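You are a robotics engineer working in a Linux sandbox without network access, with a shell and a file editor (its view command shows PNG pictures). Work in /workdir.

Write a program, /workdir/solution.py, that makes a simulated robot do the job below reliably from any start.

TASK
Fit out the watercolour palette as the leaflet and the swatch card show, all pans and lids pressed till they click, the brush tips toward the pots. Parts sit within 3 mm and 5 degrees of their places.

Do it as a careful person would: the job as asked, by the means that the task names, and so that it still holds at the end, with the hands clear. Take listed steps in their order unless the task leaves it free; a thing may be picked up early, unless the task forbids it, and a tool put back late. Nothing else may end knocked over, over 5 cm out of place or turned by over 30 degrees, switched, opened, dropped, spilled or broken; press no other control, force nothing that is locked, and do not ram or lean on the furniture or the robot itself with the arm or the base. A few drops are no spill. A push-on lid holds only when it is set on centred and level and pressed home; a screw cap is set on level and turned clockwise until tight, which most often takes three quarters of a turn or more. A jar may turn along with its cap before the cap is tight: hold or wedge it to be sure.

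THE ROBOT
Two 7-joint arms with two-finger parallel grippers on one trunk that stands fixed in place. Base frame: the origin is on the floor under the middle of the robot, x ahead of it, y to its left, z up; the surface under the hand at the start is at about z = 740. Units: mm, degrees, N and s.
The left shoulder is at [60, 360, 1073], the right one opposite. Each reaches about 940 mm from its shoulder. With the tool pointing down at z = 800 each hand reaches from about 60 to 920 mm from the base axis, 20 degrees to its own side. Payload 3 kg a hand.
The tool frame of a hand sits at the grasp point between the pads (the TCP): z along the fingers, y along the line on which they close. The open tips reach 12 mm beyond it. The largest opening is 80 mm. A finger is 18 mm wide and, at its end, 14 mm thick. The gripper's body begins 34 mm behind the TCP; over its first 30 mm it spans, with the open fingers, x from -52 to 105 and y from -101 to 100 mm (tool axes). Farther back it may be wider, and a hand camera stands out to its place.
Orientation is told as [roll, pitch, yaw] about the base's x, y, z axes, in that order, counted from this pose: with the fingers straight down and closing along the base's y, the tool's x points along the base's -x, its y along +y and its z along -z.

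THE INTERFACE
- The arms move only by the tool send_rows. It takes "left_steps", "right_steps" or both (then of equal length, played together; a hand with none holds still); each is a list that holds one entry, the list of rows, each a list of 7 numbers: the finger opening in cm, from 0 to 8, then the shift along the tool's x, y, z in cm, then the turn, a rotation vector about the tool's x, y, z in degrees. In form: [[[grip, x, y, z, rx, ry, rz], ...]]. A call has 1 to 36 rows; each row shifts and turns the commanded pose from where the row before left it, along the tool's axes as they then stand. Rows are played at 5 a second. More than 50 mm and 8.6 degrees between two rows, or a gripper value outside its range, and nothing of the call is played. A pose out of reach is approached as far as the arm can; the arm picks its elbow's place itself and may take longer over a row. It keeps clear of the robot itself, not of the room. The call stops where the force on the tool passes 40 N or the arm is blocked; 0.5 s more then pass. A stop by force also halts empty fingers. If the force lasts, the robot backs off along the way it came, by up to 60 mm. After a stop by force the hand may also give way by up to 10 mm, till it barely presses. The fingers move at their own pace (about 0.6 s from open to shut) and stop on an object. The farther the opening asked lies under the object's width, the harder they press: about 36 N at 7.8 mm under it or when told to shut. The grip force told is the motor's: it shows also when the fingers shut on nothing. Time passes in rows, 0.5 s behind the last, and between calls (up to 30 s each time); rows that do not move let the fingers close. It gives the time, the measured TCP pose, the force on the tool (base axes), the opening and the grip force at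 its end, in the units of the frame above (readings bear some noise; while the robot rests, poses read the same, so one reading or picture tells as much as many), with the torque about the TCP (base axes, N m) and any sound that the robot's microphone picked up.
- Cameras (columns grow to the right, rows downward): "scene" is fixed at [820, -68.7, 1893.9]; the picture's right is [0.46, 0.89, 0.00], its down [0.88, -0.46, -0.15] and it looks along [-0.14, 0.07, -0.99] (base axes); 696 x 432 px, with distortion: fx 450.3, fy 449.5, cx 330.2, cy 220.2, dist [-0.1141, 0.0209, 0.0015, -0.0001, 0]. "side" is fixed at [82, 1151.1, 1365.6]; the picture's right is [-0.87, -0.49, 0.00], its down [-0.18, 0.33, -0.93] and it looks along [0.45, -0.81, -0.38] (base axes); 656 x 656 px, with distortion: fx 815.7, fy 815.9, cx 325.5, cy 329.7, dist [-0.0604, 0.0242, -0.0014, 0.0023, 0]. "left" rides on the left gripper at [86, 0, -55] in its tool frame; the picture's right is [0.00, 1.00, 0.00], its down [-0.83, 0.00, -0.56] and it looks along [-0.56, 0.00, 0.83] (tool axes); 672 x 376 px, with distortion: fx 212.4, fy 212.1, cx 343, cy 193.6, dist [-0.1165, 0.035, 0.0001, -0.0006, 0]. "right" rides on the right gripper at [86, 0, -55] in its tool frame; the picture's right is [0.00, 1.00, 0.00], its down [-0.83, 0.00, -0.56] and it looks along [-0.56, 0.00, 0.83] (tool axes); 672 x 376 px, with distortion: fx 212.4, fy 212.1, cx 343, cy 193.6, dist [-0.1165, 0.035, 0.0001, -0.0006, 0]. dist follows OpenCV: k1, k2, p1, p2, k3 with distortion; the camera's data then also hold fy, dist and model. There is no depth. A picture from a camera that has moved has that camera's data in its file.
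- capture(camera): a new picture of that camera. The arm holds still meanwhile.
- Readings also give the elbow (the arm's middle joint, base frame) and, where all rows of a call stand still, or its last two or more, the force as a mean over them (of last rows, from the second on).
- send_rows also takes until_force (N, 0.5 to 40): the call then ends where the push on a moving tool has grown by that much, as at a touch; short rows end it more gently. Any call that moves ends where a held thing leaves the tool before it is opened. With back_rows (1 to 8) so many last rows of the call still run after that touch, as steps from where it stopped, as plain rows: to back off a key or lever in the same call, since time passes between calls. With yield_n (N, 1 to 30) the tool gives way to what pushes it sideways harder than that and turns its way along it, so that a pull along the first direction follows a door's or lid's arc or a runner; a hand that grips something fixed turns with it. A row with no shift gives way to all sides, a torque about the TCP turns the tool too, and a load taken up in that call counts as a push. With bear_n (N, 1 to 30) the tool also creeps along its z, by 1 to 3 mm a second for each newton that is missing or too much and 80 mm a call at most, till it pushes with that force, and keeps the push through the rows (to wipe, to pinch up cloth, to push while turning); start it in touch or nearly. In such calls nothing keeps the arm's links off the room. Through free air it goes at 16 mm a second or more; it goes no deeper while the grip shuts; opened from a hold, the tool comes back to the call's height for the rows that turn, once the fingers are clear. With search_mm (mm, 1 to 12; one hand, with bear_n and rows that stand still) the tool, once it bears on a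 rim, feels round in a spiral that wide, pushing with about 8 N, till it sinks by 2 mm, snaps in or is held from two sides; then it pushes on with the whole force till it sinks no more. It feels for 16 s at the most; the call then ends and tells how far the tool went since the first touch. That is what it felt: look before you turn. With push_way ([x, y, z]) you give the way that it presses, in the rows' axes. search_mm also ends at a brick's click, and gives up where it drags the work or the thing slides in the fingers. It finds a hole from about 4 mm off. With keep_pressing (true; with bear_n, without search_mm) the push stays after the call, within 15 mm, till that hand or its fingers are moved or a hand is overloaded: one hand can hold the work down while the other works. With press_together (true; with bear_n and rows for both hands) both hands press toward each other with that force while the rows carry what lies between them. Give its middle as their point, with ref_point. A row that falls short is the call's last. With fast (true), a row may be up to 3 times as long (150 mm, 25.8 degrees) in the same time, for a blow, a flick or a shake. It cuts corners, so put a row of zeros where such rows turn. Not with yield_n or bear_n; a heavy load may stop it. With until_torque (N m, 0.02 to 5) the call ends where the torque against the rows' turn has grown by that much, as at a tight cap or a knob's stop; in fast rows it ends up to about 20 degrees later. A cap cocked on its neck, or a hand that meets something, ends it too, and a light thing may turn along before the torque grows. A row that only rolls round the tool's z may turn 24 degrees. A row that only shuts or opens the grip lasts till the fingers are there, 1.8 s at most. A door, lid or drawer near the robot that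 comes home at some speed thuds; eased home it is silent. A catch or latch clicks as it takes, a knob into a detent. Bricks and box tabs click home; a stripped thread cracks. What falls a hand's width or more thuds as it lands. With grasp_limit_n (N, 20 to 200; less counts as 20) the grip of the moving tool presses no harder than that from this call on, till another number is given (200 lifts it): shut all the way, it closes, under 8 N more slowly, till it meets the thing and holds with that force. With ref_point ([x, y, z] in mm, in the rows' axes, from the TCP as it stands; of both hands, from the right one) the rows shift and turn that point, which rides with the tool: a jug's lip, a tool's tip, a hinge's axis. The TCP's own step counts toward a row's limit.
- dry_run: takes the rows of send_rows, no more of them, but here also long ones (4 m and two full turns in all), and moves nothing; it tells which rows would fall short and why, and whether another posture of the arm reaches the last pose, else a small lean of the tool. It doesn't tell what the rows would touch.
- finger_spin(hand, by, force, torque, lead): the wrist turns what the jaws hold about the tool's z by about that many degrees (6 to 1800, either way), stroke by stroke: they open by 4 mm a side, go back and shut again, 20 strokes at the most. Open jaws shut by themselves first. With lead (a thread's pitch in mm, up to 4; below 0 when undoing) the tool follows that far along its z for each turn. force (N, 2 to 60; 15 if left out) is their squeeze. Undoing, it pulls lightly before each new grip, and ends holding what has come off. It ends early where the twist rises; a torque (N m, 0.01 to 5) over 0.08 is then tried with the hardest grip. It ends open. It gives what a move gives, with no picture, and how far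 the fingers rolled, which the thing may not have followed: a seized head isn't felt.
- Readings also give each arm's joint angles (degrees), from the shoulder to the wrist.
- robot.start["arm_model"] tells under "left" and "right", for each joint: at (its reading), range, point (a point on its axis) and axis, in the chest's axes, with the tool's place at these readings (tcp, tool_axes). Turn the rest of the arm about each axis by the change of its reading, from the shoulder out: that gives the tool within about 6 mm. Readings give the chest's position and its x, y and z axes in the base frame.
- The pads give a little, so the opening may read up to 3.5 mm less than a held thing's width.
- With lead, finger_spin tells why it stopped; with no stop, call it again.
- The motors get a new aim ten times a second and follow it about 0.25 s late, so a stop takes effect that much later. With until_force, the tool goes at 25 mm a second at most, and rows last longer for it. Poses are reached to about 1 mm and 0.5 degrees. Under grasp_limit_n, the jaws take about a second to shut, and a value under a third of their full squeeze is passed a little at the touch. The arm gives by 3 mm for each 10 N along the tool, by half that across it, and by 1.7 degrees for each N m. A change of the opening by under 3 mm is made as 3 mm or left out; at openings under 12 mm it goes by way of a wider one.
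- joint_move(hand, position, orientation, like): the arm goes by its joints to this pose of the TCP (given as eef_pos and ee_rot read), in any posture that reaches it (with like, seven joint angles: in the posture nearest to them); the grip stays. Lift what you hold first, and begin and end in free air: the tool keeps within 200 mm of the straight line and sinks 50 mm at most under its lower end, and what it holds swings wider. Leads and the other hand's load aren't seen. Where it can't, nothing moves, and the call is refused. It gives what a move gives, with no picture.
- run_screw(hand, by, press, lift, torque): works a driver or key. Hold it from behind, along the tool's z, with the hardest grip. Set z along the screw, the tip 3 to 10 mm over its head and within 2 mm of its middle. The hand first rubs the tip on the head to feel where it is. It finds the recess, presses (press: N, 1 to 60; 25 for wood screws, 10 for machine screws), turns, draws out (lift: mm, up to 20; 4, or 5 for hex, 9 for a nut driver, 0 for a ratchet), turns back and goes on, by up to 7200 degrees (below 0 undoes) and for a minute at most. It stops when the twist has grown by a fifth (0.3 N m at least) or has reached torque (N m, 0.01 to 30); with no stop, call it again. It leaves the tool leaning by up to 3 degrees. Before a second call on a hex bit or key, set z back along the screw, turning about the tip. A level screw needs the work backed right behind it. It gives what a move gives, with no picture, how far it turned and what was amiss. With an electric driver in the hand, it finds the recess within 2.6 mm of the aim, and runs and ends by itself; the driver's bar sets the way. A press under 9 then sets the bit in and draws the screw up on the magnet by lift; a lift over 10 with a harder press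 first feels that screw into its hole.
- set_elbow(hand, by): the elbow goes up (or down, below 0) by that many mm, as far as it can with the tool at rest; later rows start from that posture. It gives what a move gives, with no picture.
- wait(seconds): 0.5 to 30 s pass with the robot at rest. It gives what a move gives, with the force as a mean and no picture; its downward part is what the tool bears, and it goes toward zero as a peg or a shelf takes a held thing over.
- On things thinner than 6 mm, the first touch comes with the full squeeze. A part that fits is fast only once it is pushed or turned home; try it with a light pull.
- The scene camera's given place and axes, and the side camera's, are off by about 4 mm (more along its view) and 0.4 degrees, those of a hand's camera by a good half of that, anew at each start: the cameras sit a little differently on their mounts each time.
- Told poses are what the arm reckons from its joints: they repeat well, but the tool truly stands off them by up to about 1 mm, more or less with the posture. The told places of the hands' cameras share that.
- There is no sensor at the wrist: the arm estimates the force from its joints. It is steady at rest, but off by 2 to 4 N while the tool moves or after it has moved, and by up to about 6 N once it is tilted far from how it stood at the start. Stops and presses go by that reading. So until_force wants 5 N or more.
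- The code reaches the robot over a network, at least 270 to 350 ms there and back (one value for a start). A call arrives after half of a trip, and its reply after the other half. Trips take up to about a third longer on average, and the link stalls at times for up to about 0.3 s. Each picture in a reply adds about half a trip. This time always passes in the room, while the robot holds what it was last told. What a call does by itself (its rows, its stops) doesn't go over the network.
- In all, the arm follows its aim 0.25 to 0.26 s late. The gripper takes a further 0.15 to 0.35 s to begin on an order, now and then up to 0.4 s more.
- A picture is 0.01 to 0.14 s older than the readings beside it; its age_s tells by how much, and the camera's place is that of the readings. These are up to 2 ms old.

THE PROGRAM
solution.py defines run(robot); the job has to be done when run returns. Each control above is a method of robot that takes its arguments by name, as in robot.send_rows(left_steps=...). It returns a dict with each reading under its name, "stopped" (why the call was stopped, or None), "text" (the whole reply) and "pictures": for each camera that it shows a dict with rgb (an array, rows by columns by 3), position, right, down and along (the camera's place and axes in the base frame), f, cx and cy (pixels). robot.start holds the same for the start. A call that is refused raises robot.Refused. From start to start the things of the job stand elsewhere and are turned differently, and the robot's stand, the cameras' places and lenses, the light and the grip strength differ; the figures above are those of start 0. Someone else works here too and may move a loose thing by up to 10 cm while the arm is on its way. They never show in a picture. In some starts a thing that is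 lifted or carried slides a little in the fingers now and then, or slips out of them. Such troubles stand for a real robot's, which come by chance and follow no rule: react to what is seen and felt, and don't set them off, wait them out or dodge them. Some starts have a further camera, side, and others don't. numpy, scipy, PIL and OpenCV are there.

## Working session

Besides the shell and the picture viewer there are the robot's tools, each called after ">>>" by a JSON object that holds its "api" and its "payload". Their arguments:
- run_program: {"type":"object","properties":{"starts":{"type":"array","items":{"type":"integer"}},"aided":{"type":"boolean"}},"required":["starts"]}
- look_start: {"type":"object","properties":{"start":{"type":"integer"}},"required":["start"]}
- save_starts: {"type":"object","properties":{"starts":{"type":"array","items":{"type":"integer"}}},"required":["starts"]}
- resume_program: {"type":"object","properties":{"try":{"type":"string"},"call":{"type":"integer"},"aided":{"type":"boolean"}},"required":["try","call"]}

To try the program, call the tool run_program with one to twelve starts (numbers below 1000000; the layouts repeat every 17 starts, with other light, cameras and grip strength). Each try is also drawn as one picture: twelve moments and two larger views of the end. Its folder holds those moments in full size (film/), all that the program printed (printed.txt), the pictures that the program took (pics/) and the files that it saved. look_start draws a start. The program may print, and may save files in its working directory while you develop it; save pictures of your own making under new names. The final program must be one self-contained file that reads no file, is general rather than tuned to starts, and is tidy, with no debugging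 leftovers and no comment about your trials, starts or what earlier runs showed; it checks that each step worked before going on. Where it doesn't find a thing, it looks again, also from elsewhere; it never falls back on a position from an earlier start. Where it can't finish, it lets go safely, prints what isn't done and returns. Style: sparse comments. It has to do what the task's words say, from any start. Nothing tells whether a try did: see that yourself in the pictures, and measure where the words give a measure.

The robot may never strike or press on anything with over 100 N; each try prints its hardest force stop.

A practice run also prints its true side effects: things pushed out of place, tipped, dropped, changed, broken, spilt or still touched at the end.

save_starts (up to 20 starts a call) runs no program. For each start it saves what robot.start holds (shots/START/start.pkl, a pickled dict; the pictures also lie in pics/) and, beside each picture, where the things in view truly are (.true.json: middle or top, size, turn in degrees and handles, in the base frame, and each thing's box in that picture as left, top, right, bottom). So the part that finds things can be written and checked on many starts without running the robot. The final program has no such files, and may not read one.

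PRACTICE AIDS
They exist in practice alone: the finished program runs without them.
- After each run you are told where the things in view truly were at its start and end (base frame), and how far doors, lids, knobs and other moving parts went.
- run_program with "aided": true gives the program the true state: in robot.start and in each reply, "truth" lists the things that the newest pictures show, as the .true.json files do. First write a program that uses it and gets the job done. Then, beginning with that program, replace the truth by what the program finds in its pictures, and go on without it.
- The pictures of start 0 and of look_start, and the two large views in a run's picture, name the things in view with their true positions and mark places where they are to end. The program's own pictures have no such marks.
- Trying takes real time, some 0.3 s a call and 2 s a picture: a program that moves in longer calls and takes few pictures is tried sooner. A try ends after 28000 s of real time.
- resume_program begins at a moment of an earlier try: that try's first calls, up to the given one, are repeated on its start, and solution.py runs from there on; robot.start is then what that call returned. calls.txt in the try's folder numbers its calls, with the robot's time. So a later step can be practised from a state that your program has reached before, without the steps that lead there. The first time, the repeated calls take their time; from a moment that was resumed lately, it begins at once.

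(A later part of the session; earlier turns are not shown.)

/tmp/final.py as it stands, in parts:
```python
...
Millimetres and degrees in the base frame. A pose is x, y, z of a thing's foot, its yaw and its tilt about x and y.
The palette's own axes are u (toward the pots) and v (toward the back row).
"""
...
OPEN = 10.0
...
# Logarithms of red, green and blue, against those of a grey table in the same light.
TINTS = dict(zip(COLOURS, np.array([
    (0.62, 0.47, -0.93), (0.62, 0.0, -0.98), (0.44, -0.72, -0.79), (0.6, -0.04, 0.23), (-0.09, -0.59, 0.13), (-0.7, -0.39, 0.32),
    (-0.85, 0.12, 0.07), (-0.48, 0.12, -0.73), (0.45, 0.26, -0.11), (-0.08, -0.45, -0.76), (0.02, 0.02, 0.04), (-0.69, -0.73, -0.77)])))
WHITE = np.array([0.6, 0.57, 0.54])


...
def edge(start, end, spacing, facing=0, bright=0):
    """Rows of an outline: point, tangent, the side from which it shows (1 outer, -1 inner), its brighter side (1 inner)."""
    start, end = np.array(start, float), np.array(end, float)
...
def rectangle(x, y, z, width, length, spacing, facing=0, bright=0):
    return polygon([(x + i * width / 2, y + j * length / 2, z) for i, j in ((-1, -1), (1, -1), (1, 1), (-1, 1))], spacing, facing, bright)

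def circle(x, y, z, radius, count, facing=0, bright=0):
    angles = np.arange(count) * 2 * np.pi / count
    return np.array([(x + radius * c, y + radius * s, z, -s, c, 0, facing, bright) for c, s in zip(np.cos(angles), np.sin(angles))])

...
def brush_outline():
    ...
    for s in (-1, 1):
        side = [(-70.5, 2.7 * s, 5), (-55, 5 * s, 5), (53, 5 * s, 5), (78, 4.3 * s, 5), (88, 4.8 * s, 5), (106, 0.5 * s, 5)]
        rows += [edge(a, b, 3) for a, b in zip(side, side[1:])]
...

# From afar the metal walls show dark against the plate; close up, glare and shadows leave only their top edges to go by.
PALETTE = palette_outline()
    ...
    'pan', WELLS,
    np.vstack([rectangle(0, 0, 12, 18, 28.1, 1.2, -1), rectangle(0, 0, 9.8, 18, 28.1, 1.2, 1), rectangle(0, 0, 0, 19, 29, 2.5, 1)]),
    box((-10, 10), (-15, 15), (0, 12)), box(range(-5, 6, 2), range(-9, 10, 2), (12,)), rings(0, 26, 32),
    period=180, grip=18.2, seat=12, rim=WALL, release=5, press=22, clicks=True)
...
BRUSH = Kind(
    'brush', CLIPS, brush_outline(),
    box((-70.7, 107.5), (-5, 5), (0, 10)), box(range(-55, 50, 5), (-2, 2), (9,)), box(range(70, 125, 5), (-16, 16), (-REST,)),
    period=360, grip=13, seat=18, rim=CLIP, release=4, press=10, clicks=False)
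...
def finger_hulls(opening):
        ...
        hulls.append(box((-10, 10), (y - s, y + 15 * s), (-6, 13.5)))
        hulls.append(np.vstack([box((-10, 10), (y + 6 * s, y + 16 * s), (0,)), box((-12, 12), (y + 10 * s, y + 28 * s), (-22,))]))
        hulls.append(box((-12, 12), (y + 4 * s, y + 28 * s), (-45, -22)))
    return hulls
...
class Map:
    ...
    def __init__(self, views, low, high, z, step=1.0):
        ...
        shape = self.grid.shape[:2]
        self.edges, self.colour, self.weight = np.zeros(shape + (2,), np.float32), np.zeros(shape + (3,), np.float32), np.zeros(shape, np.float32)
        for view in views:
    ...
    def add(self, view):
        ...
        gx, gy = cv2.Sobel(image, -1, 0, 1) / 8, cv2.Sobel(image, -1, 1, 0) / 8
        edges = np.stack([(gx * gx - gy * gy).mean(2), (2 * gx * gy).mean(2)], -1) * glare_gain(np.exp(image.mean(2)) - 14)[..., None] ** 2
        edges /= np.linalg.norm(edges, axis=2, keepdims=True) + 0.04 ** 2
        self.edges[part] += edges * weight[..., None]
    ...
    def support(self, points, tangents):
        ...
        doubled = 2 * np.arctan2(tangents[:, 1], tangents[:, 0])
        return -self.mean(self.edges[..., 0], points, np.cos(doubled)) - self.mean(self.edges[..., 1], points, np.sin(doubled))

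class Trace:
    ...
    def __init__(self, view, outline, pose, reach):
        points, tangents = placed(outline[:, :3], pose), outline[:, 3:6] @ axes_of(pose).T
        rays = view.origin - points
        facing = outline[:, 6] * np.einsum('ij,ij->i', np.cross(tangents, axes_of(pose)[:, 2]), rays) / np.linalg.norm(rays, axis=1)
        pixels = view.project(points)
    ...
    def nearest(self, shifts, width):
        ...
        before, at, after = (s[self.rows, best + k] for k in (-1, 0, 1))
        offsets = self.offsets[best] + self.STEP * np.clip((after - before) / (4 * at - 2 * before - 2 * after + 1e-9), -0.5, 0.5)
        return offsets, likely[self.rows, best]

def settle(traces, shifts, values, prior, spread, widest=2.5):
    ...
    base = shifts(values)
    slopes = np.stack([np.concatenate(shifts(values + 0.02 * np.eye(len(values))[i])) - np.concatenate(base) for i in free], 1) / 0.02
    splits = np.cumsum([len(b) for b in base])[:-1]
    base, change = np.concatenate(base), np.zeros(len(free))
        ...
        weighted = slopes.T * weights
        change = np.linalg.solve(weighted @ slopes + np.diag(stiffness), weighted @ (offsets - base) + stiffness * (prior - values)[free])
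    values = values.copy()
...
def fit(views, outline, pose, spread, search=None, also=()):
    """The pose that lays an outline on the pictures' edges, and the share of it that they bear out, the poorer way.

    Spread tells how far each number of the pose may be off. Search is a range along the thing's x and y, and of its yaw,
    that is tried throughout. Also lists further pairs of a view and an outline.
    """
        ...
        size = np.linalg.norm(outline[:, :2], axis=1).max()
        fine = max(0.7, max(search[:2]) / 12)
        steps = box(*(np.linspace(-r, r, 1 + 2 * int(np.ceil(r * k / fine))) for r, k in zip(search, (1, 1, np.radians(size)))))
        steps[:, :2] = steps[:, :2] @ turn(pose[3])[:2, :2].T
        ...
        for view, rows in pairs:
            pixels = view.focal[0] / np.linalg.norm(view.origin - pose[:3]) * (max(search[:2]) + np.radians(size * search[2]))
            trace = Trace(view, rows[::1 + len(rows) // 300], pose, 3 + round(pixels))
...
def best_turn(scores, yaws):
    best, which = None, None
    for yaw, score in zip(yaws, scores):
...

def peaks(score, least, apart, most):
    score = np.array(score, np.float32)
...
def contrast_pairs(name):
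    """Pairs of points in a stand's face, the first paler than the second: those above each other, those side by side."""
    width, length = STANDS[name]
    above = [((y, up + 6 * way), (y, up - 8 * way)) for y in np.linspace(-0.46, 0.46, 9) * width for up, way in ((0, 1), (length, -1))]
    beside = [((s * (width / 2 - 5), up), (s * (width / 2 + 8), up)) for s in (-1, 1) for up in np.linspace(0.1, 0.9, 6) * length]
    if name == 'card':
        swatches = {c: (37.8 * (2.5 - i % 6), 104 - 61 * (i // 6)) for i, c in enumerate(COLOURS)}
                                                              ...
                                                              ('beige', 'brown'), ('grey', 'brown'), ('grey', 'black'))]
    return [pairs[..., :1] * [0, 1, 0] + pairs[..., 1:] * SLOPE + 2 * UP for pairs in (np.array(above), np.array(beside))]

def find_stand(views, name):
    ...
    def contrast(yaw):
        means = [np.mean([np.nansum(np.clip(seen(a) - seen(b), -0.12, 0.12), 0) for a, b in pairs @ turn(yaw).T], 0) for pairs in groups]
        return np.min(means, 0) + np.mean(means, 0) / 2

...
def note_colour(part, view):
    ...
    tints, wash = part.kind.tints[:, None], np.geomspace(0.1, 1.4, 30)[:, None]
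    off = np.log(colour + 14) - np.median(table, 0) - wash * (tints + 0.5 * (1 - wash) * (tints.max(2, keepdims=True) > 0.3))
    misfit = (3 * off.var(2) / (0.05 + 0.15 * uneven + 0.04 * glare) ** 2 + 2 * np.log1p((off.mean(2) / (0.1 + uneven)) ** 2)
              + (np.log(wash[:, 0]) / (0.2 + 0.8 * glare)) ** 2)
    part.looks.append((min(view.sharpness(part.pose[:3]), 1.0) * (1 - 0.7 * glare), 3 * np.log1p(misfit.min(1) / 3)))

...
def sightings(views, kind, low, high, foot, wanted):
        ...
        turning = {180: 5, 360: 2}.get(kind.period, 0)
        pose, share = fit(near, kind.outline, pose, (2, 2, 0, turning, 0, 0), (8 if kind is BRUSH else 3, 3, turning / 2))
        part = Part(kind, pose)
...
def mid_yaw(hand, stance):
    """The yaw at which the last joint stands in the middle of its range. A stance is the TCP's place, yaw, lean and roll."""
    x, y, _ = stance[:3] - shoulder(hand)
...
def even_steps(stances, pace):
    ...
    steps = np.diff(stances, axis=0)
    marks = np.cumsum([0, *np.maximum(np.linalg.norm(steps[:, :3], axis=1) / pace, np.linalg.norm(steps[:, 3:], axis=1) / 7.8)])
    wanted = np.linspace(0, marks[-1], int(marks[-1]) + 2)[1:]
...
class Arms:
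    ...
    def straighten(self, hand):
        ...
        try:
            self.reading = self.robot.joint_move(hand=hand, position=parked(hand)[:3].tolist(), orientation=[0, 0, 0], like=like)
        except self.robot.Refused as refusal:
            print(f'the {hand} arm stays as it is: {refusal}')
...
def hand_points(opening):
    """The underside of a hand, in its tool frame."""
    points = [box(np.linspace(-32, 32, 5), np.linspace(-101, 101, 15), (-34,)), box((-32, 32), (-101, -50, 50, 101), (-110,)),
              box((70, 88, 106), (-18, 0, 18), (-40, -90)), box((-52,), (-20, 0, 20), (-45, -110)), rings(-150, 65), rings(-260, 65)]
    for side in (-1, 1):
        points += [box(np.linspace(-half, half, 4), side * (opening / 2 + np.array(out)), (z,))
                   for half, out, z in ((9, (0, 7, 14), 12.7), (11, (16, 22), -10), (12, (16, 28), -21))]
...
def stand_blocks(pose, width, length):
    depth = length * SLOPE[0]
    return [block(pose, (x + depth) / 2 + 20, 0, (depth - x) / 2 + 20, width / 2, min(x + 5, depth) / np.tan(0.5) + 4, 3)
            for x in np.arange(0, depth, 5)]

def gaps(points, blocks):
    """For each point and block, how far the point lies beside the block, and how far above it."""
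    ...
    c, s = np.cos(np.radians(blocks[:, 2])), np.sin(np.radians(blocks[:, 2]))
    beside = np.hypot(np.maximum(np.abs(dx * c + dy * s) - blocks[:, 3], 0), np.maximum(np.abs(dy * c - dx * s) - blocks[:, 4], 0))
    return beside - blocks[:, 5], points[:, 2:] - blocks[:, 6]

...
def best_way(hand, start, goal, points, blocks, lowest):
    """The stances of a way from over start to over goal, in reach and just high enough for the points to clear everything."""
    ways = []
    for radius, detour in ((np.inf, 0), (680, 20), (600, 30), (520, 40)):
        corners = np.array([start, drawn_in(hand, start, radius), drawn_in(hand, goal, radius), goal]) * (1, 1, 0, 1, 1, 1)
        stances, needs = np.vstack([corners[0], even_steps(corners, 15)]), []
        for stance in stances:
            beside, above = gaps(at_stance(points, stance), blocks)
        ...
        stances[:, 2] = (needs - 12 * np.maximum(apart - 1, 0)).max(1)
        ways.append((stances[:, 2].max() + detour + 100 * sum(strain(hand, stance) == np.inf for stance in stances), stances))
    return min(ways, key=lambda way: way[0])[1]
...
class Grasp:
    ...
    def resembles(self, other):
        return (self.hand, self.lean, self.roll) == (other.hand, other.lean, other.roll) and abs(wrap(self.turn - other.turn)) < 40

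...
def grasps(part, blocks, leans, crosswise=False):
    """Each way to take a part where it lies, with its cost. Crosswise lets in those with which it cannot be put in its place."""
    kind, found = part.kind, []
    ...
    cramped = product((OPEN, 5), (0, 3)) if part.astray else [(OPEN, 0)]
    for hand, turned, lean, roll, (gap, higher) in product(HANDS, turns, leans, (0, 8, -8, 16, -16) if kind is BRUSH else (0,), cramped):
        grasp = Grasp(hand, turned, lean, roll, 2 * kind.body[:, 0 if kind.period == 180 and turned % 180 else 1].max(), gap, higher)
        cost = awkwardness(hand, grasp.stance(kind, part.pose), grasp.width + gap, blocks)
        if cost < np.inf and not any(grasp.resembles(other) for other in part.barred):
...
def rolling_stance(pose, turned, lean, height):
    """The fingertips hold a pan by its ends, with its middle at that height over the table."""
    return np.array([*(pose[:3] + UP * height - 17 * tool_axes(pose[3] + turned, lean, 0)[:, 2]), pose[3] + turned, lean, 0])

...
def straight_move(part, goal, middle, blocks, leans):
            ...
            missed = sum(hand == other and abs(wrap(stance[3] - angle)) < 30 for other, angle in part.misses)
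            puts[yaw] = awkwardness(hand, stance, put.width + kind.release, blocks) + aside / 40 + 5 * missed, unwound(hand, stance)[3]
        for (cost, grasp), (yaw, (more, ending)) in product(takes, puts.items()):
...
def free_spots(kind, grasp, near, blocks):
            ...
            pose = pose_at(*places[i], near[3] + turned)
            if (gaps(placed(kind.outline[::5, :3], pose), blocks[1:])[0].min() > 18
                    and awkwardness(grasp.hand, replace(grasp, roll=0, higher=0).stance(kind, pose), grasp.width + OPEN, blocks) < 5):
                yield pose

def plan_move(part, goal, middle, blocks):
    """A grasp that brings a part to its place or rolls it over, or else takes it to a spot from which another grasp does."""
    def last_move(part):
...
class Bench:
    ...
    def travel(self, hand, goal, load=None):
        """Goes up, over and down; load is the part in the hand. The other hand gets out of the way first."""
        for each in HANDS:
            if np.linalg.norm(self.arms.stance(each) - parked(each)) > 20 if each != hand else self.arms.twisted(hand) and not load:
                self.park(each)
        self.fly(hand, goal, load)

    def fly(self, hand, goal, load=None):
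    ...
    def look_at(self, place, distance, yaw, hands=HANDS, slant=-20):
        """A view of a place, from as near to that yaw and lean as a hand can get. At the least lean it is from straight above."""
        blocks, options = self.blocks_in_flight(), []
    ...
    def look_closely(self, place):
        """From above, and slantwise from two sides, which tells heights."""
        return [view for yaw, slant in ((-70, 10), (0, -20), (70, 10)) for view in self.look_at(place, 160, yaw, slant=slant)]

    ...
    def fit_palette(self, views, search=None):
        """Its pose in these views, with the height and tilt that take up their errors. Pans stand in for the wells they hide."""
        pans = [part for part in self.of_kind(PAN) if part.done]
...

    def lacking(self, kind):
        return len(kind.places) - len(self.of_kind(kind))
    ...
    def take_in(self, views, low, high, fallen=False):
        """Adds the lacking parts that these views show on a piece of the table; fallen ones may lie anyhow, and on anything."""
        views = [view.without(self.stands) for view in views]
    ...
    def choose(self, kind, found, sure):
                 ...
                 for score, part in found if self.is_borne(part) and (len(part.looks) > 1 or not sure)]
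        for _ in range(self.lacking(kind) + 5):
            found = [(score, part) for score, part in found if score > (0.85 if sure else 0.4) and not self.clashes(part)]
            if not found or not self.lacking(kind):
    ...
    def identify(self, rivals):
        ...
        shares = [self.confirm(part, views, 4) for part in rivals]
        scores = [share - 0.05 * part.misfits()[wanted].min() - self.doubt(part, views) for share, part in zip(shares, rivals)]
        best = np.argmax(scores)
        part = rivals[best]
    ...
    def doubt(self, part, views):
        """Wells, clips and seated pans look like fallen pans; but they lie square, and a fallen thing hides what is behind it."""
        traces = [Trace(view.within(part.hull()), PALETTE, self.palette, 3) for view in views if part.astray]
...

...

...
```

```bash
cd /workdir && cat > dev/same.sh <<'E'
#!/bin/sh
# replays runs against the final build
cd /workdir; ./build.sh final /tmp/final.py; export OMP_NUM_THREADS=1 OPENBLAS_NUM_THREADS=1
echo "$@" | xargs -n1 -P2 python dev/replay.py /tmp/final.py 2>&1 | grep -E '^runs|Error|line [0-9]' | cut -c1-120
E
chmod +x dev/same.sh; cat > /tmp/e2.py <<'E'
exec(open('/workdir/dev/ed.py').read())
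between(1,"TINTS = dict(zip","WHITE =",'''TINTS = dict(zip(COLOURS, np.array([
    (0.62, 0.47, -0.93), (0.62, 0.0, -0.98), (0.44, -0.72, -0.79), (0.6, -0.04, 0.23),
    (-0.09, -0.59, 0.13), (-0.7, -0.39, 0.32), (-0.85, 0.12, 0.07), (-0.48, 0.12, -0.73),
    (0.45, 0.26, -0.11), (-0.08, -0.45, -0.76), (0.02, 0.02, 0.04), (-0.69, -0.73, -0.77)])))
''')
sub(1,'"""Rows of an outline: point, tangent, the side from which it shows (1 outer, -1 inner), its brighter side (1 inner)."""',
 '"""Rows of an outline: point, tangent, the side it shows from (1 outer, -1 inner), its brighter side (1 inner)."""')
sub(1,"    return polygon([(x + i * width / 2, y + j * length / 2, z) for i, j in ((-1, -1), (1, -1), (1, 1), (-1, 1))], spacing, facing, bright)",
 "    corners = [(x + i * width / 2, y + j * length / 2, z) for i, j in ((-1, -1), (1, -1), (1, 1), (-1, 1))]\n    return polygon(corners, spacing, facing, bright)")
sub(1,"    return np.array([(x + radius * c, y + radius * s, z, -s, c, 0, facing, bright) for c, s in zip(np.cos(angles), np.sin(angles))])",
 "    ways = zip(np.cos(angles), np.sin(angles))\n    return np.array([(x + radius * c, y + radius * s, z, -s, c, 0, facing, bright) for c, s in ways])")
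sub(1,"        side = [(-70.5, 2.7 * s, 5), (-55, 5 * s, 5), (53, 5 * s, 5), (78, 4.3 * s, 5), (88, 4.8 * s, 5), (106, 0.5 * s, 5)]",
 "        side = [(x, y * s, 5) for x, y in ((-70.5, 2.7), (-55, 5), (53, 5), (78, 4.3), (88, 4.8), (106, 0.5))]")
sub(1,"# From afar the metal walls show dark against the plate; close up, glare and shadows leave only their top edges to go by.",
 "# From afar the metal walls show dark against the plate; close up, only their top edges are to be relied on.")
sub(1,"    np.vstack([rectangle(0, 0, 12, 18, 28.1, 1.2, -1), rectangle(0, 0, 9.8, 18, 28.1, 1.2, 1), rectangle(0, 0, 0, 19, 29, 2.5, 1)]),",
 "    np.vstack([rectangle(0, 0, 12, 18, 28.1, 1.2, -1), rectangle(0, 0, 9.8, 18, 28.1, 1.2, 1),\n               rectangle(0, 0, 0, 19, 29, 2.5, 1)]),")
sub(1,"    'brush', CLIPS, brush_outline(),\n    box((-70.7, 107.5), (-5, 5), (0, 10)), box(",
 "    'brush', CLIPS, brush_outline(), box((-70.7, 107.5), (-5, 5), (0, 10)),\n    box(")
sub(2,"        hulls.append(np.vstack([box((-10, 10), (y + 6 * s, y + 16 * s), (0,)), box((-12, 12), (y + 10 * s, y + 28 * s), (-22,))]))",
 "        hulls.append(np.vstack([box((-10, 10), (y + 6 * s, y + 16 * s), (0,)),\n                                box((-12, 12), (y + 10 * s, y + 28 * s), (-22,))]))")
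sub(2,"        self.edges, self.colour, self.weight = np.zeros(shape + (2,), np.float32), np.zeros(shape + (3,), np.float32), np.zeros(shape, np.float32)",
 "        self.edges, self.colour, self.weight = (np.zeros(shape + depth, np.float32) for depth in ((2,), (3,), ()))")
sub(2,"(2 * gx * gy).mean(2)], -1) * glare_gain(","(2 * gx * gy).mean(2)], -1)\n        edges *= glare_gain(")
sub(2,"        return -self.mean(self.edges[..., 0], points, np.cos(doubled)) - self.mean(self.edges[..., 1], points, np.sin(doubled))",
 "        return -sum(self.mean(self.edges[..., i], points, wave(doubled)) for i, wave in enumerate((np.cos, np.sin)))")
sub(3,"        rays = view.origin - points\n        facing = outline[:, 6] * np.einsum('ij,ij->i', np.cross(tangents, axes_of(pose)[:, 2]), rays) / np.linalg.norm(rays, axis=1)",
 "        facing = outline[:, 6] * np.einsum('ij,ij->i', np.cross(tangents, axes_of(pose)[:, 2]), view.origin - points)")
sub(3,"        offsets = self.offsets[best] + self.STEP * np.clip((after - before) / (4 * at - 2 * before - 2 * after + 1e-9), -0.5, 0.5)\n        return offsets, likely",
 "        between = np.clip((after - before) / (4 * at - 2 * before - 2 * after + 1e-9), -0.5, 0.5)\n        return self.offsets[best] + self.STEP * between, likely")
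sub(3,"    slopes = np.stack([np.concatenate(shifts(values + 0.02 * np.eye(len(values))[i])) - np.concatenate(base) for i in free], 1) / 0.02\n",
 "    nudged = values + 0.02 * np.eye(len(values))[free]\n    slopes = np.stack([np.concatenate(shifts(each)) - np.concatenate(base) for each in nudged], 1) / 0.02\n")
sub(3,"        change = np.linalg.solve(weighted @ slopes + np.diag(stiffness), weighted @ (offsets - base) + stiffness * (prior - values)[free])",
 "        pull = weighted @ (offsets - base) + stiffness * (prior - values)[free]\n        change = np.linalg.solve(weighted @ slopes + np.diag(stiffness), pull)")
sub(3,"""    Spread tells how far each number of the pose may be off. Search is a range along the thing's x and y, and of its yaw,
    that is tried throughout. Also""","""    Spread tells how far each number of the pose may be off. Search is a range along the thing's x and y, and of its
    yaw, that is tried throughout. Also""")
sub(3,"        steps = box(*(np.linspace(-r, r, 1 + 2 * int(np.ceil(r * k / fine))) for r, k in zip(search, (1, 1, np.radians(size)))))",
 "        counts = np.ceil(np.multiply(search, (1, 1, np.radians(size))) / fine).astype(int)\n        steps = box(*(np.linspace(-r, r, 1 + 2 * count) for r, count in zip(search, counts)))")
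sub(3,"            pixels = view.focal[0] / np.linalg.norm(view.origin - pose[:3]) * (max(search[:2]) + np.radians(size * search[2]))",
 "            pixels = view.focal[0] / np.linalg.norm(view.origin - pose[:3]) * farthest")
sub(3,"        fine = max(0.7, max(search[:2]) / 12)\n","        fine, farthest = max(0.7, max(search[:2]) / 12), max(search[:2]) + np.radians(size * search[2])\n")
between(4,"    best, which = None, None","def peaks",'''    best, which = -np.inf, 0.0
    for yaw, score in zip(yaws, scores):
        best, which = np.maximum(best, score), np.where(score > best, yaw, which)
    return best, which


''')
sub(4,'"""Pairs of points in a stand\'s face, the first paler than the second: those above each other, those side by side."""',
 '"""Pairs of points in a stand\'s face, the paler one first: those above each other, and those side by side."""')
sub(4,"    above = [((y, up + 6 * way), (y, up - 8 * way)) for y in np.linspace(-0.46, 0.46, 9) * width for up, way in ((0, 1), (length, -1))]",
 "    above = [((y, up + 6 * way), (y, up - 8 * way))\n             for y in np.linspace(-0.46, 0.46, 9) * width for up, way in ((0, 1), (length, -1))]")
sub(4,"    beside = [((s * (width / 2 - 5), up), (s * (width / 2 + 8), up)) for s in (-1, 1) for up in np.linspace(0.1, 0.9, 6) * length]",
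 "    beside = [((s * (width / 2 - 5), up), (s * (width / 2 + 8), up))\n              for s in (-1, 1) for up in np.linspace(0.1, 0.9, 6) * length]")
sub(4,"for pairs in (np.array(above), np.array(beside))]","for pairs in map(np.array, (above, beside))]")
sub(4,"        means = [np.mean([np.nansum(np.clip(seen(a) - seen(b), -0.12, 0.12), 0) for a, b in pairs @ turn(yaw).T], 0) for pairs in groups]",
 "        means = [np.mean([np.nansum(np.clip(seen(a) - seen(b), -0.12, 0.12), 0) for a, b in pairs @ turn(yaw).T], 0)\n                 for pairs in groups]")
between(4,"    off = np.log(colour + 14)","    part.looks.append((min",'''    washed = wash * (tints + 0.5 * (1 - wash) * (tints.max(2, keepdims=True) > 0.3))
    off = np.log(colour + 14) - np.median(table, 0) - washed
    misfit = (3 * off.var(2) / (0.05 + 0.15 * uneven + 0.04 * glare) ** 2
              + 2 * np.log1p((off.mean(2) / (0.1 + uneven)) ** 2)
              + (np.log(wash[:, 0]) / (0.2 + 0.8 * glare)) ** 2)
''')
sub(4,"        pose, share = fit(near, kind.outline, pose, (2, 2, 0, turning, 0, 0), (8 if kind is BRUSH else 3, 3, turning / 2))",
 "        search = 8 if kind is BRUSH else 3, 3, turning / 2\n        pose, share = fit(near, kind.outline, pose, (2, 2, 0, turning, 0, 0), search)")
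sub(5,'"""The yaw at which the last joint stands in the middle of its range. A stance is the TCP\'s place, yaw, lean and roll."""',
 '"""The yaw at which the last joint stands in the middle of its range."""')
sub(1,"The palette's own axes","A stance is x, y, z of a TCP with the tool's yaw, lean and roll.\nThe palette's own axes")
sub(5,"    marks = np.cumsum([0, *np.maximum(np.linalg.norm(steps[:, :3], axis=1) / pace, np.linalg.norm(steps[:, 3:], axis=1) / 7.8)])",
 "    rows = np.maximum(np.linalg.norm(steps[:, :3], axis=1) / pace, np.linalg.norm(steps[:, 3:], axis=1) / 7.8)\n    marks = np.cumsum([0, *rows])")
sub(5,"        try:\n            self.reading = self.robot.joint_move(hand=hand, position=parked(hand)[:3].tolist(), orientation",
 "        place = parked(hand)[:3].tolist()\n        try:\n            self.reading = self.robot.joint_move(hand=hand, position=place, orientation")
between(6,"    points = [box(np.linspace(-32","    for side in (-1, 1):",'''    points = [box(np.linspace(-32, 32, 5), np.linspace(-101, 101, 15), (-34,)),
              box((-32, 32), (-101, -50, 50, 101), (-110,)), box((70, 88, 106), (-18, 0, 18), (-40, -90)),
              box((-52,), (-20, 0, 20), (-45, -110)), rings(-150, 65), rings(-260, 65)]
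''')
between(6,"    return [block(pose, (x + depth)","def gaps",'''    steps = [(x, min(x + 5, depth) / np.tan(0.5) + 4) for x in np.arange(0, depth, 5)]
    return [block(pose, (x + depth) / 2 + 20, 0, (depth - x) / 2 + 20, width / 2, top, 3) for x, top in steps]


''')
sub(6,"    beside = np.hypot(np.maximum(np.abs(dx * c + dy * s) - blocks[:, 3], 0), np.maximum(np.abs(dy * c - dx * s) - blocks[:, 4], 0))",
 "    beside = np.hypot(np.maximum(np.abs(dx * c + dy * s) - blocks[:, 3], 0),\n                      np.maximum(np.abs(dy * c - dx * s) - blocks[:, 4], 0))")
sub(6,'"""The stances of a way from over start to over goal, in reach and just high enough for the points to clear everything."""',
 '"""Stances from over start to over goal, in reach and just high enough for the points to clear everything."""')
sub(6,"        corners = np.array([start, drawn_in(hand, start, radius), drawn_in(hand, goal, radius), goal]) * (1, 1, 0, 1, 1, 1)\n",
 "        corners = np.array([start, drawn_in(hand, start, radius), drawn_in(hand, goal, radius), goal])\n        corners[:, 2] = 0\n")
sub(6,"        ways.append((stances[:, 2].max() + detour + 100 * sum(strain(hand, stance) == np.inf for stance in stances), stances))",
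 "        beyond = sum(strain(hand, stance) == np.inf for stance in stances)\n        ways.append((stances[:, 2].max() + detour + 100 * beyond, stances))")
sub(6,"        return (self.hand, self.lean, self.roll) == (other.hand, other.lean, other.roll) and abs(wrap(self.turn - other.turn)) < 40",
 "        alike = (self.hand, self.lean, self.roll) == (other.hand, other.lean, other.roll)\n        return alike and abs(wrap(self.turn - other.turn)) < 40")
sub(6,'"""Each way to take a part where it lies, with its cost. Crosswise lets in those with which it cannot be put in its place."""',
 '"""Each way to take a part where it lies, with its cost. Crosswise lets in those that cannot put it in place."""')
between(6,"    for hand, turned, lean, roll, (gap, higher) in","        cost = awkwardness(hand, grasp.stance(kind, part.pose)",'''    rolls = (0, 8, -8, 16, -16) if kind is BRUSH else (0,)
    for hand, turned, lean, roll, (gap, higher) in product(HANDS, turns, leans, rolls, cramped):
        width = 2 * kind.body[:, 0 if kind.period == 180 and turned % 180 else 1].max()
        grasp = Grasp(hand, turned, lean, roll, width, gap, higher)
''')
sub(6,"    return np.array([*(pose[:3] + UP * height - 17 * tool_axes(pose[3] + turned, lean, 0)[:, 2]), pose[3] + turned, lean, 0])",
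 "    angles = pose[3] + turned, lean, 0\n    return np.array([*(pose[:3] + UP * height - 17 * tool_axes(*angles)[:, 2]), *angles])")
sub(6,"            puts[yaw] = awkwardness(hand, stance, put.width + kind.release, blocks) + aside / 40 + 5 * missed, unwound(hand, stance)[3]",
 "            cost = awkwardness(hand, stance, put.width + kind.release, blocks) + aside / 40 + 5 * missed\n            puts[yaw] = cost, unwound(hand, stance)[3]")
between(6,"            if (gaps(placed(kind.outline[::5","                yield pose",'''            stance = replace(grasp, roll=0, higher=0).stance(kind, pose)
            if (gaps(placed(kind.outline[::5, :3], pose), blocks[1:])[0].min() > 18
                    and awkwardness(grasp.hand, stance, grasp.width + OPEN, blocks) < 5):
''')
sub(6,'"""A grasp that brings a part to its place or rolls it over, or else takes it to a spot from which another grasp does."""',
 '"""A grasp that brings a part to its place or rolls it over, or else takes it to a spot from which one does."""')
between(7,"        for each in HANDS:\n            if np.linalg.norm(self.arms.stance(each)","        self.fly(hand, goal, load)",'''        for each in HANDS:
            in_the_way = each != hand and np.linalg.norm(self.arms.stance(each) - parked(each)) > 20
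            if in_the_way or each == hand and self.arms.twisted(hand) and not load:
                self.park(each)
''')
sub(7,'"""A view of a place, from as near to that yaw and lean as a hand can get. At the least lean it is from straight above."""',
 '"""A view of a place, from as near to that yaw and slant as a hand gets. The least slant looks straight down."""'.replace('that yaw and slant as a hand gets','that yaw and slant as can be'))
sub(7,"        return [view for yaw, slant in ((-70, 10), (0, -20), (70, 10)) for view in self.look_at(place, 160, yaw, slant=slant)]",
 "        sides = (-70, 10), (0, -20), (70, 10)\n        return [view for yaw, slant in sides for view in self.look_at(place, 160, yaw, slant=slant)]")
sub(7,'"""Its pose in these views, with the height and tilt that take up their errors. Pans stand in for the wells they hide."""',
 '"""Its pose in these views; height and tilt take up their errors. Pans stand in for the wells they hide."""')
sub(7,'"""Adds the lacking parts that these views show on a piece of the table; fallen ones may lie anyhow, and on anything."""',
 '"""Adds the lacking parts that these views show in an area; fallen ones may lie anyhow, and on anything."""')
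sub(7,"            found = [(score, part) for score, part in found if score > (0.85 if sure else 0.4) and not self.clashes(part)]",
 "            found = [(score, part) for score, part in found if score > least and not self.clashes(part)]")
sub(7,"        for _ in range(self.lacking(kind) + 5):\n","        least = 0.85 if sure else 0.4\n        for _ in range(self.lacking(kind) + 5):\n")
sub(7,"        scores = [share - 0.05 * part.misfits()[wanted].min() - self.doubt(part, views) for share, part in zip(shares, rivals)]",
 "        scores = [share - 0.05 * part.misfits()[wanted].min() - self.doubt(part, views)\n                  for share, part in zip(shares, rivals)]")
sub(7,'"""Wells, clips and seated pans look like fallen pans; but they lie square, and a fallen thing hides what is behind it."""',
 '"""Wells, clips and seated pans look like fallen pans; but they lie square, and hide none of the palette."""')
sub(7,'"""Fits a part anew. Returns the share of its outline that the pictures bear out, or 0 where that is too little."""',
 '"""Fits a part anew. Returns the share of its outline that the pictures bear out, or 0 if that is too little."""'.replace('the pictures','the views'))
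sub(7,"        pose, share = fit(views, part.kind.outline, part.pose, (2, 2, 4 * loose, turning, 8 * loose, 8 * loose), (search, search, turning))",
 "        spread = 2, 2, 4 * loose, turning, 8 * loose, 8 * loose\n        pose, share = fit(views, part.kind.outline, part.pose, spread, (search, search, turning))")
sub(7,"""        taken = [part.colour for part in self.of_kind(kind) if part.done]
        costs = np.array([part.misfits() for part in parts]).reshape(len(parts), len(kind.places)) + [1e3 * (c in taken) for c in kind.places]""",
 """        taken = np.array([self.is_done(kind, colour) for colour in kind.places])
        costs = np.array([part.misfits() for part in parts]).reshape(len(parts), len(taken)) + 1e3 * taken""")
sub(8,"""    def is_done(self, kind, colour):
        return any(part.done and part.colour == colour for part in self.of_kind(kind))

""","")
sub(7,"    def lacking(self, kind):","""    def is_done(self, kind, colour):
        return any(part.done and part.colour == colour for part in self.of_kind(kind))

    def lacking(self, kind):""")
sub(7,"                self.take_in(self.look_round(place, 220), np.maximum(place - 170, LOW), np.minimum(place + 170, HIGH), fallen=True)",
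 "                low, high = np.maximum(place - 170, LOW), np.minimum(place + 170, HIGH)\n                self.take_in(self.look_round(place, 220), low, high, fallen=True)")
sub(8,"            pot, share = fit(clear, POT.outline[POT.outline[:, 2] > 0], raised(goal, POT.seat - LID.seat), (0.7, 0.7, 0, 0, 0, 0))",
 "            mouth = POT.outline[POT.outline[:, 2] > 0]\n            pot, share = fit(clear, mouth, raised(goal, POT.seat - LID.seat), (0.7, 0.7, 0, 0, 0, 0))")
between(8,"        arms, blocks = self.arms, self.blocks()\n        stances","        self.travel(hand, raised(stance, 20))",'''        def cost(hand, stance):
            return awkwardness(hand, stance, 0, blocks) + np.linalg.norm(unwound(hand, stance) - arms.stance(hand)) / 200

        arms, blocks, over = self.arms, self.blocks(), part.pose[:3] + UP * (part.kind.height + 20)
        stances = [np.array([*over, part.pose[3] + turned, 0, 0]) for turned in range(0, 360, 90)]
        hand, stance = min(product(HANDS, stances), key=lambda option: cost(*option))
'''.replace("            return awkwardness(hand, stance, 0, blocks) + np.linalg.norm(unwound(hand, stance) - arms.stance(hand)) / 200","            way = np.linalg.norm(unwound(hand, stance) - arms.stance(hand))\n            return awkwardness(hand, stance, 0, blocks) + way / 200"))
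sub(8,'"""How far from its place these views, or else two closer ones, show the part; infinite if they do not show it."""',
 '"""How far from its place these views, or else two closer ones, show the part; infinite if they show none."""')
import glob
fs=sorted(glob.glob('/workdir/src/[0-9]*.py'))
for f in fs:
    s=open(f).read().strip('\n')+'\n'
    open(f,'w').write(s if f==fs[0] else '\n\n'+s)
E
python /tmp/e2.py && grep -nE '^.{121,}$' src/*.py | grep -v '#D$'; dev/same.sh runs/020_start3[0-3]
```

```text
runs/020_start30 same: 496 of 496 calls 78 s
runs/020_start31 same: 582 of 582 calls 79 s
runs/020_start33 same: 449 of 449 calls 49 s
runs/020_start32 same: 453 of 453 calls 58 s
```

```bash
cd /workdir && ./build.sh
```

```text
(no output)
```

>>> {"api": "run_program", "payload": {"starts": [34,35,36,37,38,39]}}

```text
start 34: the program ran to its end; ended at 811 s after 435 calls; force stops 0; side effects: none; picture: runs/021_start34/film.png
truly, at the start (base frame, mm): watercolour palette middle [590.0, 0.0, 753.0], turned -90.0 degrees; water pot middle [863.0, -423.0, 759.0], turned -87.0 degrees; water pot middle [684.0, -297.0, 759.0], turned -107.0 degrees; watercolour brush middle [757.0, 202.0, 758.0], turned -87.0 degrees; watercolour brush middle [717.0, 200.0, 758.0], turned -87.0 degrees; watercolour pan middle [425.0, -430.0, 746.0], turned 0.0 degrees; watercolour pan middle [450.0, 211.0, 746.0], turned 143.0 degrees; watercolour pan middle [577.0, -331.0, 746.0], turned 92.0 degrees; watercolour pan middle [550.0, 244.0, 746.0], turned -2.0 degrees; watercolour pan middle [693.0, 336.0, 746.0], turned 76.0 degrees; watercolour pan middle [515.0, -189.0, 746.0], turned 40.0 degrees; watercolour pan middle [719.0, 60.0,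 746.0], turned 159.0 degrees; watercolour pan middle [738.0, -172.0, 746.0], turned -7.0 degrees; watercolour pan middle [484.0, -270.0, 746.0], turned -156.0 degrees; watercolour pan middle [411.0, -14.0, 746.0], turned 172.0 degrees; watercolour pan middle [463.0, 105.0, 746.0], turned 172.0 degrees
truly, at the end (base frame, mm): watercolour palette middle [591.0, 0.0, 753.0], turned -90.0 degrees; water pot middle [643.0, -97.0, 770.0], turned -133.0 degrees; water pot middle [582.0, -97.0, 770.0], turned -107.0 degrees; watercolour brush middle [544.0, 19.0, 763.0], turned -90.0 degrees; watercolour brush middle [516.0, 21.0, 763.0], turned -90.0 degrees; watercolour pan middle [643.0, 116.0, 757.0], turned 90.0 degrees; watercolour pan middle [643.0, 89.0, 757.0], turned 90.0 degrees; watercolour pan middle [643.0, 62.0, 757.0], turned 90.0 degrees; watercolour pan middle [643.0, 35.0, 757.0], turned -90.0 degrees; watercolour pan middle [643.0, 8.0, 757.0], turned 90.0 degrees; watercolour pan middle [643.0, -19.0, 757.0], turned 90.0 degrees; watercolour pan middle [589.0, 116.0, 757.0], turned 90.0 degrees; watercolour pan middle [589.0, 89.0, 757.0], turned 89.0 degrees; watercolour pan middle [589.0, 62.0, 757.0], turned -90.0 degrees; watercolour pan middle [589.0, 35.0, 757.0], turned 90.0 degrees; watercolour pan middle [589.0, 8.0, 757.0], turned 89.0 degrees
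END [] 18 810.9

start 35: the program ran to its end; ended at 4456 s after 1868 calls; force stops 0; side effects: none; picture: runs/021_start35/film.png
truly, at the start (base frame, mm): watercolour palette middle [640.0, 0.0, 753.0], turned -90.0 degrees; water pot middle [816.0, -471.0, 759.0], turned -86.0 degrees; water pot middle [704.0, -228.0, 759.0], turned 111.0 degrees; watercolour brush middle [763.0, 276.0, 758.0], turned -92.0 degrees; watercolour brush middle [723.0, 278.0, 758.0], turned -92.0 degrees; watercolour pan middle [644.0, -235.0, 746.0], turned -46.0 degrees; watercolour pan middle [549.0, 269.0, 746.0], turned -95.0 degrees; watercolour pan middle [367.0, -148.0, 746.0], turned 172.0 degrees; watercolour pan middle [434.0, -2.0, 746.0], turned -92.0 degrees; watercolour pan middle [770.0, 123.0, 746.0], turned -133.0 degrees; watercolour pan middle [757.0, -368.0, 746.0], turned -168.0 degrees; watercolour pan middle [643.0, 302.0, 746.0], turned -41.0 degrees; watercolour pan middle [548.0, -219.0, 746.0], turned -168.0 degrees; watercolour pan middle [765.0, -222.0, 746.0], turned 54.0 degrees; watercolour pan middle [474.0, 146.0, 746.0], turned -79.0 degrees; watercolour pan middle [617.0, 236.0, 746.0], turned -154.0 degrees
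truly, at the end (base frame, mm): watercolour palette middle [640.0, 0.0, 753.0], turned -90.0 degrees; water pot middle [692.0, -97.0, 770.0], turned -85.0 degrees; water pot middle [633.0, -97.0, 770.0], turned 110.0 degrees; watercolour brush middle [594.0, 19.0, 763.0], turned -90.0 degrees; watercolour brush middle [566.0, 20.0, 763.0], turned -90.0 degrees; watercolour pan middle [692.0, 116.0, 757.0], turned -90.0 degrees; watercolour pan middle [692.0, 89.0, 757.0], turned -90.0 degrees; watercolour pan middle [692.0, 62.0, 757.0], turned 89.0 degrees; watercolour pan middle [692.0, 35.0, 757.0], turned -90.0 degrees; watercolour pan middle [692.0, 8.0, 757.0], turned 90.0 degrees; watercolour pan middle [692.0, -19.0, 757.0], turned -90.0 degrees; watercolour pan middle [638.0, 116.0, 757.0], turned -89.0 degrees; watercolour pan middle [638.0, 89.0, 757.0], turned -90.0 degrees; watercolour pan middle [638.0, 62.0, 757.0], turned 90.0 degrees; watercolour pan middle [638.0, 35.0, 757.0], turned -90.0 degrees; watercolour pan middle [638.0, 8.0, 757.0], turned -90.0 degrees
yellow pan: the yellow pan is not in the hand
teal pan: stopped in row 3 (left hand): the held thing left the tool; the commanded pose is now the measured one
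teal pan: the teal pan is not in the hand
grey pan: stopped in row 6 (left hand): the held thing left the tool; the commanded pose is now the measured one
grey pan: the grey pan is not in the hand
grey pan: the hand fell short
grey pan: the grey pan is not where it was
grey pan: the grey pan cannot be taken where it seems to be
blue pot: stopped in row 6 (right hand): the held thing left the tool; the commanded pose is now the measured one
blue pot: the blue pot is not in the hand
END [] 18 4455.5

start 36: the program ran to its end; ended at 1358 s after 764 calls; force stops 0; side effects: none; picture: runs/021_start36/film.png
truly, at the start (base frame, mm): watercolour palette middle [690.0, 0.0, 753.0], turned -90.0 degrees; water pot middle [560.0, -274.0, 759.0], turned 174.0 degrees; water pot middle [680.0, -481.0, 759.0], turned -157.0 degrees; watercolour brush middle [804.0, 312.0, 758.0], turned -92.0 degrees; watercolour brush middle [764.0, 313.0, 758.0], turned -92.0 degrees; watercolour pan middle [572.0, -123.0, 746.0], turned -8.0 degrees; watercolour pan middle [669.0, 225.0, 746.0], turned 167.0 degrees; watercolour pan middle [695.0, -278.0, 746.0], turned 7.0 degrees; watercolour pan middle [459.0, 402.0, 746.0], turned 173.0 degrees; watercolour pan middle [831.0, 160.0, 746.0], turned 152.0 degrees; watercolour pan middle [829.0, -68.0, 746.0], turned -165.0 degrees; watercolour pan middle [655.0, 372.0, 746.0], turned 34.0 degrees; watercolour pan middle [817.0, -200.0, 746.0], turned 150.0 degrees; watercolour pan middle [818.0, -123.0, 746.0], turned 171.0 degrees; watercolour pan middle [754.0, 175.0, 746.0], turned 97.0 degrees; watercolour pan middle [664.0, 276.0, 746.0], turned -80.0 degrees
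truly, at the end (base frame, mm): watercolour palette middle [692.0, 9.0, 753.0], turned -89.0 degrees; water pot middle [746.0, -87.0, 770.0], turned 176.0 degrees; water pot middle [671.0, -420.0, 759.0], turned -148.0 degrees; watercolour brush middle [804.0, 312.0, 758.0], turned -92.0 degrees; watercolour brush middle [764.0, 313.0, 758.0], turned -92.0 degrees; watercolour pan middle [741.0, 126.0, 757.0], turned -89.0 degrees; watercolour pan middle [742.0, 99.0, 757.0], turned 92.0 degrees; watercolour pan middle [742.0, 72.0, 757.0], turned 92.0 degrees; watercolour pan middle [743.0, 45.0, 757.0], turned 91.0 degrees; watercolour pan middle [744.0, 18.0, 757.0], turned 92.0 degrees; watercolour pan middle [744.0, -9.0, 757.0], turned -89.0 degrees; watercolour pan middle [687.0, 125.0, 757.0], turned 92.0 degrees; watercolour pan middle [688.0, 98.0, 757.0], turned 91.0 degrees; watercolour pan middle [688.0, 71.0, 757.0], turned 91.0 degrees; watercolour pan middle [689.0, 44.0, 757.0], turned 92.0 degrees; watercolour pan middle [690.0, 17.0, 757.0], turned -89.0 degrees
pose now lies on the row's line, as far along as the tool got
black brush: stopped in row 3 (right hand): the force on the tool changed by as much as was asked; the commanded pose now lies on the row's line, as far along as the tool got
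black brush: stopped in row 2 (right hand): the force on the tool changed by as much as was asked; the commanded pose now lies on the row's line, as far along as the tool got
black brush: stopped in row 2 (right hand): the force on the tool changed by as much as was asked; the commanded pose now lies on the row's line, as far along as the tool got
black brush: stopped in row 2 (right hand): the force on the tool changed by as much as was asked; the commanded pose now lies on the row's line, as far along as the tool got
black brush: stopped in row 3 (right hand): the force on the tool changed by as much as was asked; the commanded pose now lies on the row's line, as far along as the tool got
black brush: stopped in row 2 (right hand): the force on the tool changed by as much as was asked; the commanded pose now lies on the row's line, as far along as the tool got
black brush: stopped in row 2 (right hand): the force on the tool changed by as much as was asked; the commanded pose now lies on the row's line, as far along as the tool got
black brush: stopped in row 2 (right hand): the force on the tool changed by as much as was asked; the commanded pose now lies on the row's line, as far along as the tool got
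black brush: stopped in row 3 (right hand): the force on the tool changed by as much as was asked; the commanded pose now lies on the row's line, as far along as the tool got
black brush: stopped in row 2 (right hand): the force on the tool changed by as much as was asked; the commanded pose now lies on the row's line, as far along as the tool got
stopped in row 2 (right hand): the force on the tool changed by as much as was asked; the commanded pose now lies on the row's line, as far along as the tool got
stopped in row 3 (right hand): the force on the tool changed by as much as was asked; the commanded pose now lies on the row's line, as far along as the tool got
stopped in row 3 (right hand): the force on the tool changed by as much as was asked; the commanded pose now lies on the row's line, as far along as the tool got
not done: the green pot
not done: the blue lid
not done: the green lid
not done: the red brush
not done: the black brush
END ['red brush', 'black brush', 'green pot', 'blue lid', 'green lid'] 18 1358.2

start 37: the program ran to its end; ended at 910 s after 460 calls; force stops 0; side effects: none; picture: runs/021_start37/film.png
truly, at the start (base frame, mm): watercolour palette middle [646.0, -102.0, 753.0], turned -91.0 degrees; water pot middle [720.0, -457.0, 759.0], turned -88.0 degrees; water pot middle [853.0, -425.0, 759.0], turned -23.0 degrees; watercolour brush middle [717.0, 166.0, 758.0], turned -86.0 degrees; watercolour brush middle [677.0, 164.0, 758.0], turned -86.0 degrees; watercolour pan middle [663.0, -296.0, 746.0], turned 103.0 degrees; watercolour pan middle [558.0, 105.0, 746.0], turned -43.0 degrees; watercolour pan middle [767.0, -17.0, 746.0], turned -8.0 degrees; watercolour pan middle [716.0, 387.0, 746.0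], turned -5.0 degrees; watercolour pan middle [615.0, 186.0, 746.0], turned 100.0 degrees; watercolour pan middle [426.0, -54.0, 746.0], turned -68.0 degrees; watercolour pan middle [485.0, -6.0, 746.0], turned -165.0 degrees; watercolour pan middle [579.0, -301.0, 746.0], turned 117.0 degrees; watercolour pan middle [637.0, -359.0, 746.0], turned -55.0 degrees; watercolour pan middle [530.0, 314.0, 746.0], turned 172.0 degrees; watercolour pan middle [452.0, 267.0, 746.0], turned 38.0 degrees
truly, at the end (base frame, mm): watercolour palette middle [646.0, -102.0, 753.0], turned -91.0 degrees; water pot middle [697.0, -200.0, 770.0], turned -88.0 degrees; water pot middle [637.0, -199.0, 770.0], turned -26.0 degrees; watercolour brush middle [600.0, -83.0, 763.0], turned -91.0 degrees; watercolour brush middle [572.0, -82.0, 763.0], turned -91.0 degrees; watercolour pan middle [699.0, 13.0, 757.0], turned 90.0 degrees; watercolour pan middle [699.0, -14.0, 757.0], turned -91.0 degrees; watercolour pan middle [698.0, -41.0, 757.0], turned -91.0 degrees; watercolour pan middle [698.0, -68.0, 757.0], turned -90.0 degrees; watercolour pan middle [698.0, -95.0, 757.0], turned 89.0 degrees; watercolour pan middle [698.0, -122.0, 757.0], turned -91.0 degrees; watercolour pan middle [645.0, 14.0, 757.0], turned -91.0 degrees; watercolour pan middle [645.0, -13.0, 757.0], turned 89.0 degrees; watercolour pan middle [644.0, -40.0, 757.0], turned -92.0 degrees; watercolour pan middle [644.0, -67.0, 757.0], turned 89.0 degrees; watercolour pan middle [644.0, -94.0, 757.0], turned 89.0 degrees
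green pot: the green pot is not in the hand
END [] 18 910.1

start 38: the program ran to its end; ended at 1060 s after 537 calls; force stops 0; side effects: none; picture: runs/021_start38/film.png
truly, at the start (base frame, mm): watercolour palette middle [632.0, 24.0, 753.0], turned -97.0 degrees; water pot middle [720.0, -261.0, 759.0], turned -157.0 degrees; water pot middle [399.0, -322.0, 759.0], turned 158.0 degrees; watercolour brush middle [717.0, 322.0, 758.0], turned -88.0 degrees; watercolour brush middle [677.0, 320.0, 758.0], turned -88.0 degrees; watercolour pan middle [621.0, -293.0, 746.0], turned -106.0 degrees; watercolour pan middle [623.0, 365.0, 746.0], turned 59.0 degrees; watercolour pan middle [432.0, -391.0, 746.0], turned 160.0 degrees; watercolour pan middle [759.0, 316.0, 746.0], turned 7.0 degrees; watercolour pan middle [518.0, 218.0, 746.0], turned 129.0 degrees; watercolour pan middle [499.0, -300.0, 746.0], turned 3.0 degrees; watercolour pan middle [350.0, 117.0, 746.0], turned -69.0 degrees; watercolour pan middle [753.0, -361.0, 746.0], turned -164.0 degrees; watercolour pan middle [779.0, -485.0, 746.0], turned -23.0 degrees; watercolour pan middle [524.0, 407.0, 746.0], turned -10.0 degrees; watercolour pan middle [461.0, 330.0, 746.0], turned -99.0 degrees
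truly, at the end (base frame, mm): watercolour palette middle [632.0, 23.0, 753.0], turned -97.0 degrees; water pot middle [672.0, -80.0, 770.0], turned -166.0 degrees; water pot middle [612.0, -73.0, 770.0], turned 153.0 degrees; watercolour brush middle [588.0, 47.0, 763.0], turned -97.0 degrees; watercolour brush middle [560.0, 50.0, 763.0], turned -97.0 degrees; watercolour pan middle [697.0, 131.0, 757.0], turned -97.0 degrees; watercolour pan middle [694.0, 105.0, 757.0], turned 83.0 degrees; watercolour pan middle [691.0, 78.0, 757.0], turned 83.0 degrees; watercolour pan middle [687.0, 51.0, 757.0], turned -97.0 degrees; watercolour pan middle [684.0, 24.0, 757.0], turned 83.0 degrees; watercolour pan middle [681.0, -3.0, 757.0], turned 82.0 degrees; watercolour pan middle [644.0, 138.0, 757.0], turned -97.0 degrees; watercolour pan middle [640.0, 111.0, 757.0], turned -97.0 degrees; watercolour pan middle [637.0, 84.0, 757.0], turned -98.0 degrees; watercolour pan middle [634.0, 58.0, 757.0], turned -97.0 degrees; watercolour pan middle [631.0, 31.0, 757.0], turned -98.0 degrees
yellow pan: the yellow pan is of another colour
END [] 18 1060.1

start 39: the program ran to its end; ended at 919 s after 484 calls; force stops 0; side effects: none; picture: runs/021_start39/film.png
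truly, at the start (base frame, mm): watercolour palette middle [586.0, 40.0, 753.0], turned 166.0 degrees; water pot middle [816.0, -37.0, 759.0], turned 71.0 degrees; water pot middle [817.0, -171.0, 759.0], turned 53.0 degrees; watercolour brush middle [828.0, 286.0, 758.0], turned -88.0 degrees; watercolour brush middle [788.0, 285.0, 758.0], turned -88.0 degrees; watercolour pan middle [645.0, -244.0, 746.0], turned -24.0 degrees; watercolour pan middle [631.0, 211.0, 746.0], turned -170.0 degrees; watercolour pan middle [566.0, -341.0, 746.0], turned -153.0 degrees; watercolour pan middle [810.0, 41.0, 746.0], turned 109.0 degrees; watercolour pan middle [772.0, 423.0, 746.0], turned 114.0 degrees; watercolour pan middle [804.0, -333.0, 746.0], turned -20.0 degrees; watercolour pan middle [644.0, 319.0, 746.0], turned 79.0 degrees; watercolour pan middle [525.0, -136.0, 746.0], turned 102.0 degrees; watercolour pan middle [877.0, -282.0, 746.0], turned -64.0 degrees; watercolour pan middle [805.0, 137.0, 746.0], turned 50.0 degrees; watercolour pan middle [699.0, 251.0, 746.0], turned -85.0 degrees
truly, at the end (base frame, mm): watercolour palette middle [585.0, 40.0, 753.0], turned 166.0 degrees; water pot middle [478.0, 13.0, 770.0], turned 73.0 degrees; water pot middle [492.0, 72.0, 770.0], turned 143.0 degrees; watercolour brush middle [614.0, 80.0, 763.0], turned 166.0 degrees; watercolour brush middle [621.0, 108.0, 763.0], turned 166.0 degrees; watercolour pan middle [685.0, -39.0, 757.0], turned -14.0 degrees; watercolour pan middle [658.0, -32.0, 757.0], turned 166.0 degrees; watercolour pan middle [632.0, -26.0, 757.0], turned 166.0 degrees; watercolour pan middle [606.0, -19.0, 757.0], turned -14.0 degrees; watercolour pan middle [580.0, -13.0, 757.0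], turned 166.0 degrees; watercolour pan middle [554.0, -6.0, 757.0], turned -14.0 degrees; watercolour pan middle [698.0, 13.0, 757.0], turned 166.0 degrees; watercolour pan middle [672.0, 20.0, 757.0], turned 166.0 degrees; watercolour pan middle [646.0, 27.0, 757.0], turned -15.0 degrees; watercolour pan middle [619.0, 33.0, 757.0], turned -14.0 degrees; watercolour pan middle [593.0, 40.0, 757.0], turned -14.0 degrees
END [] 18 918.6
```

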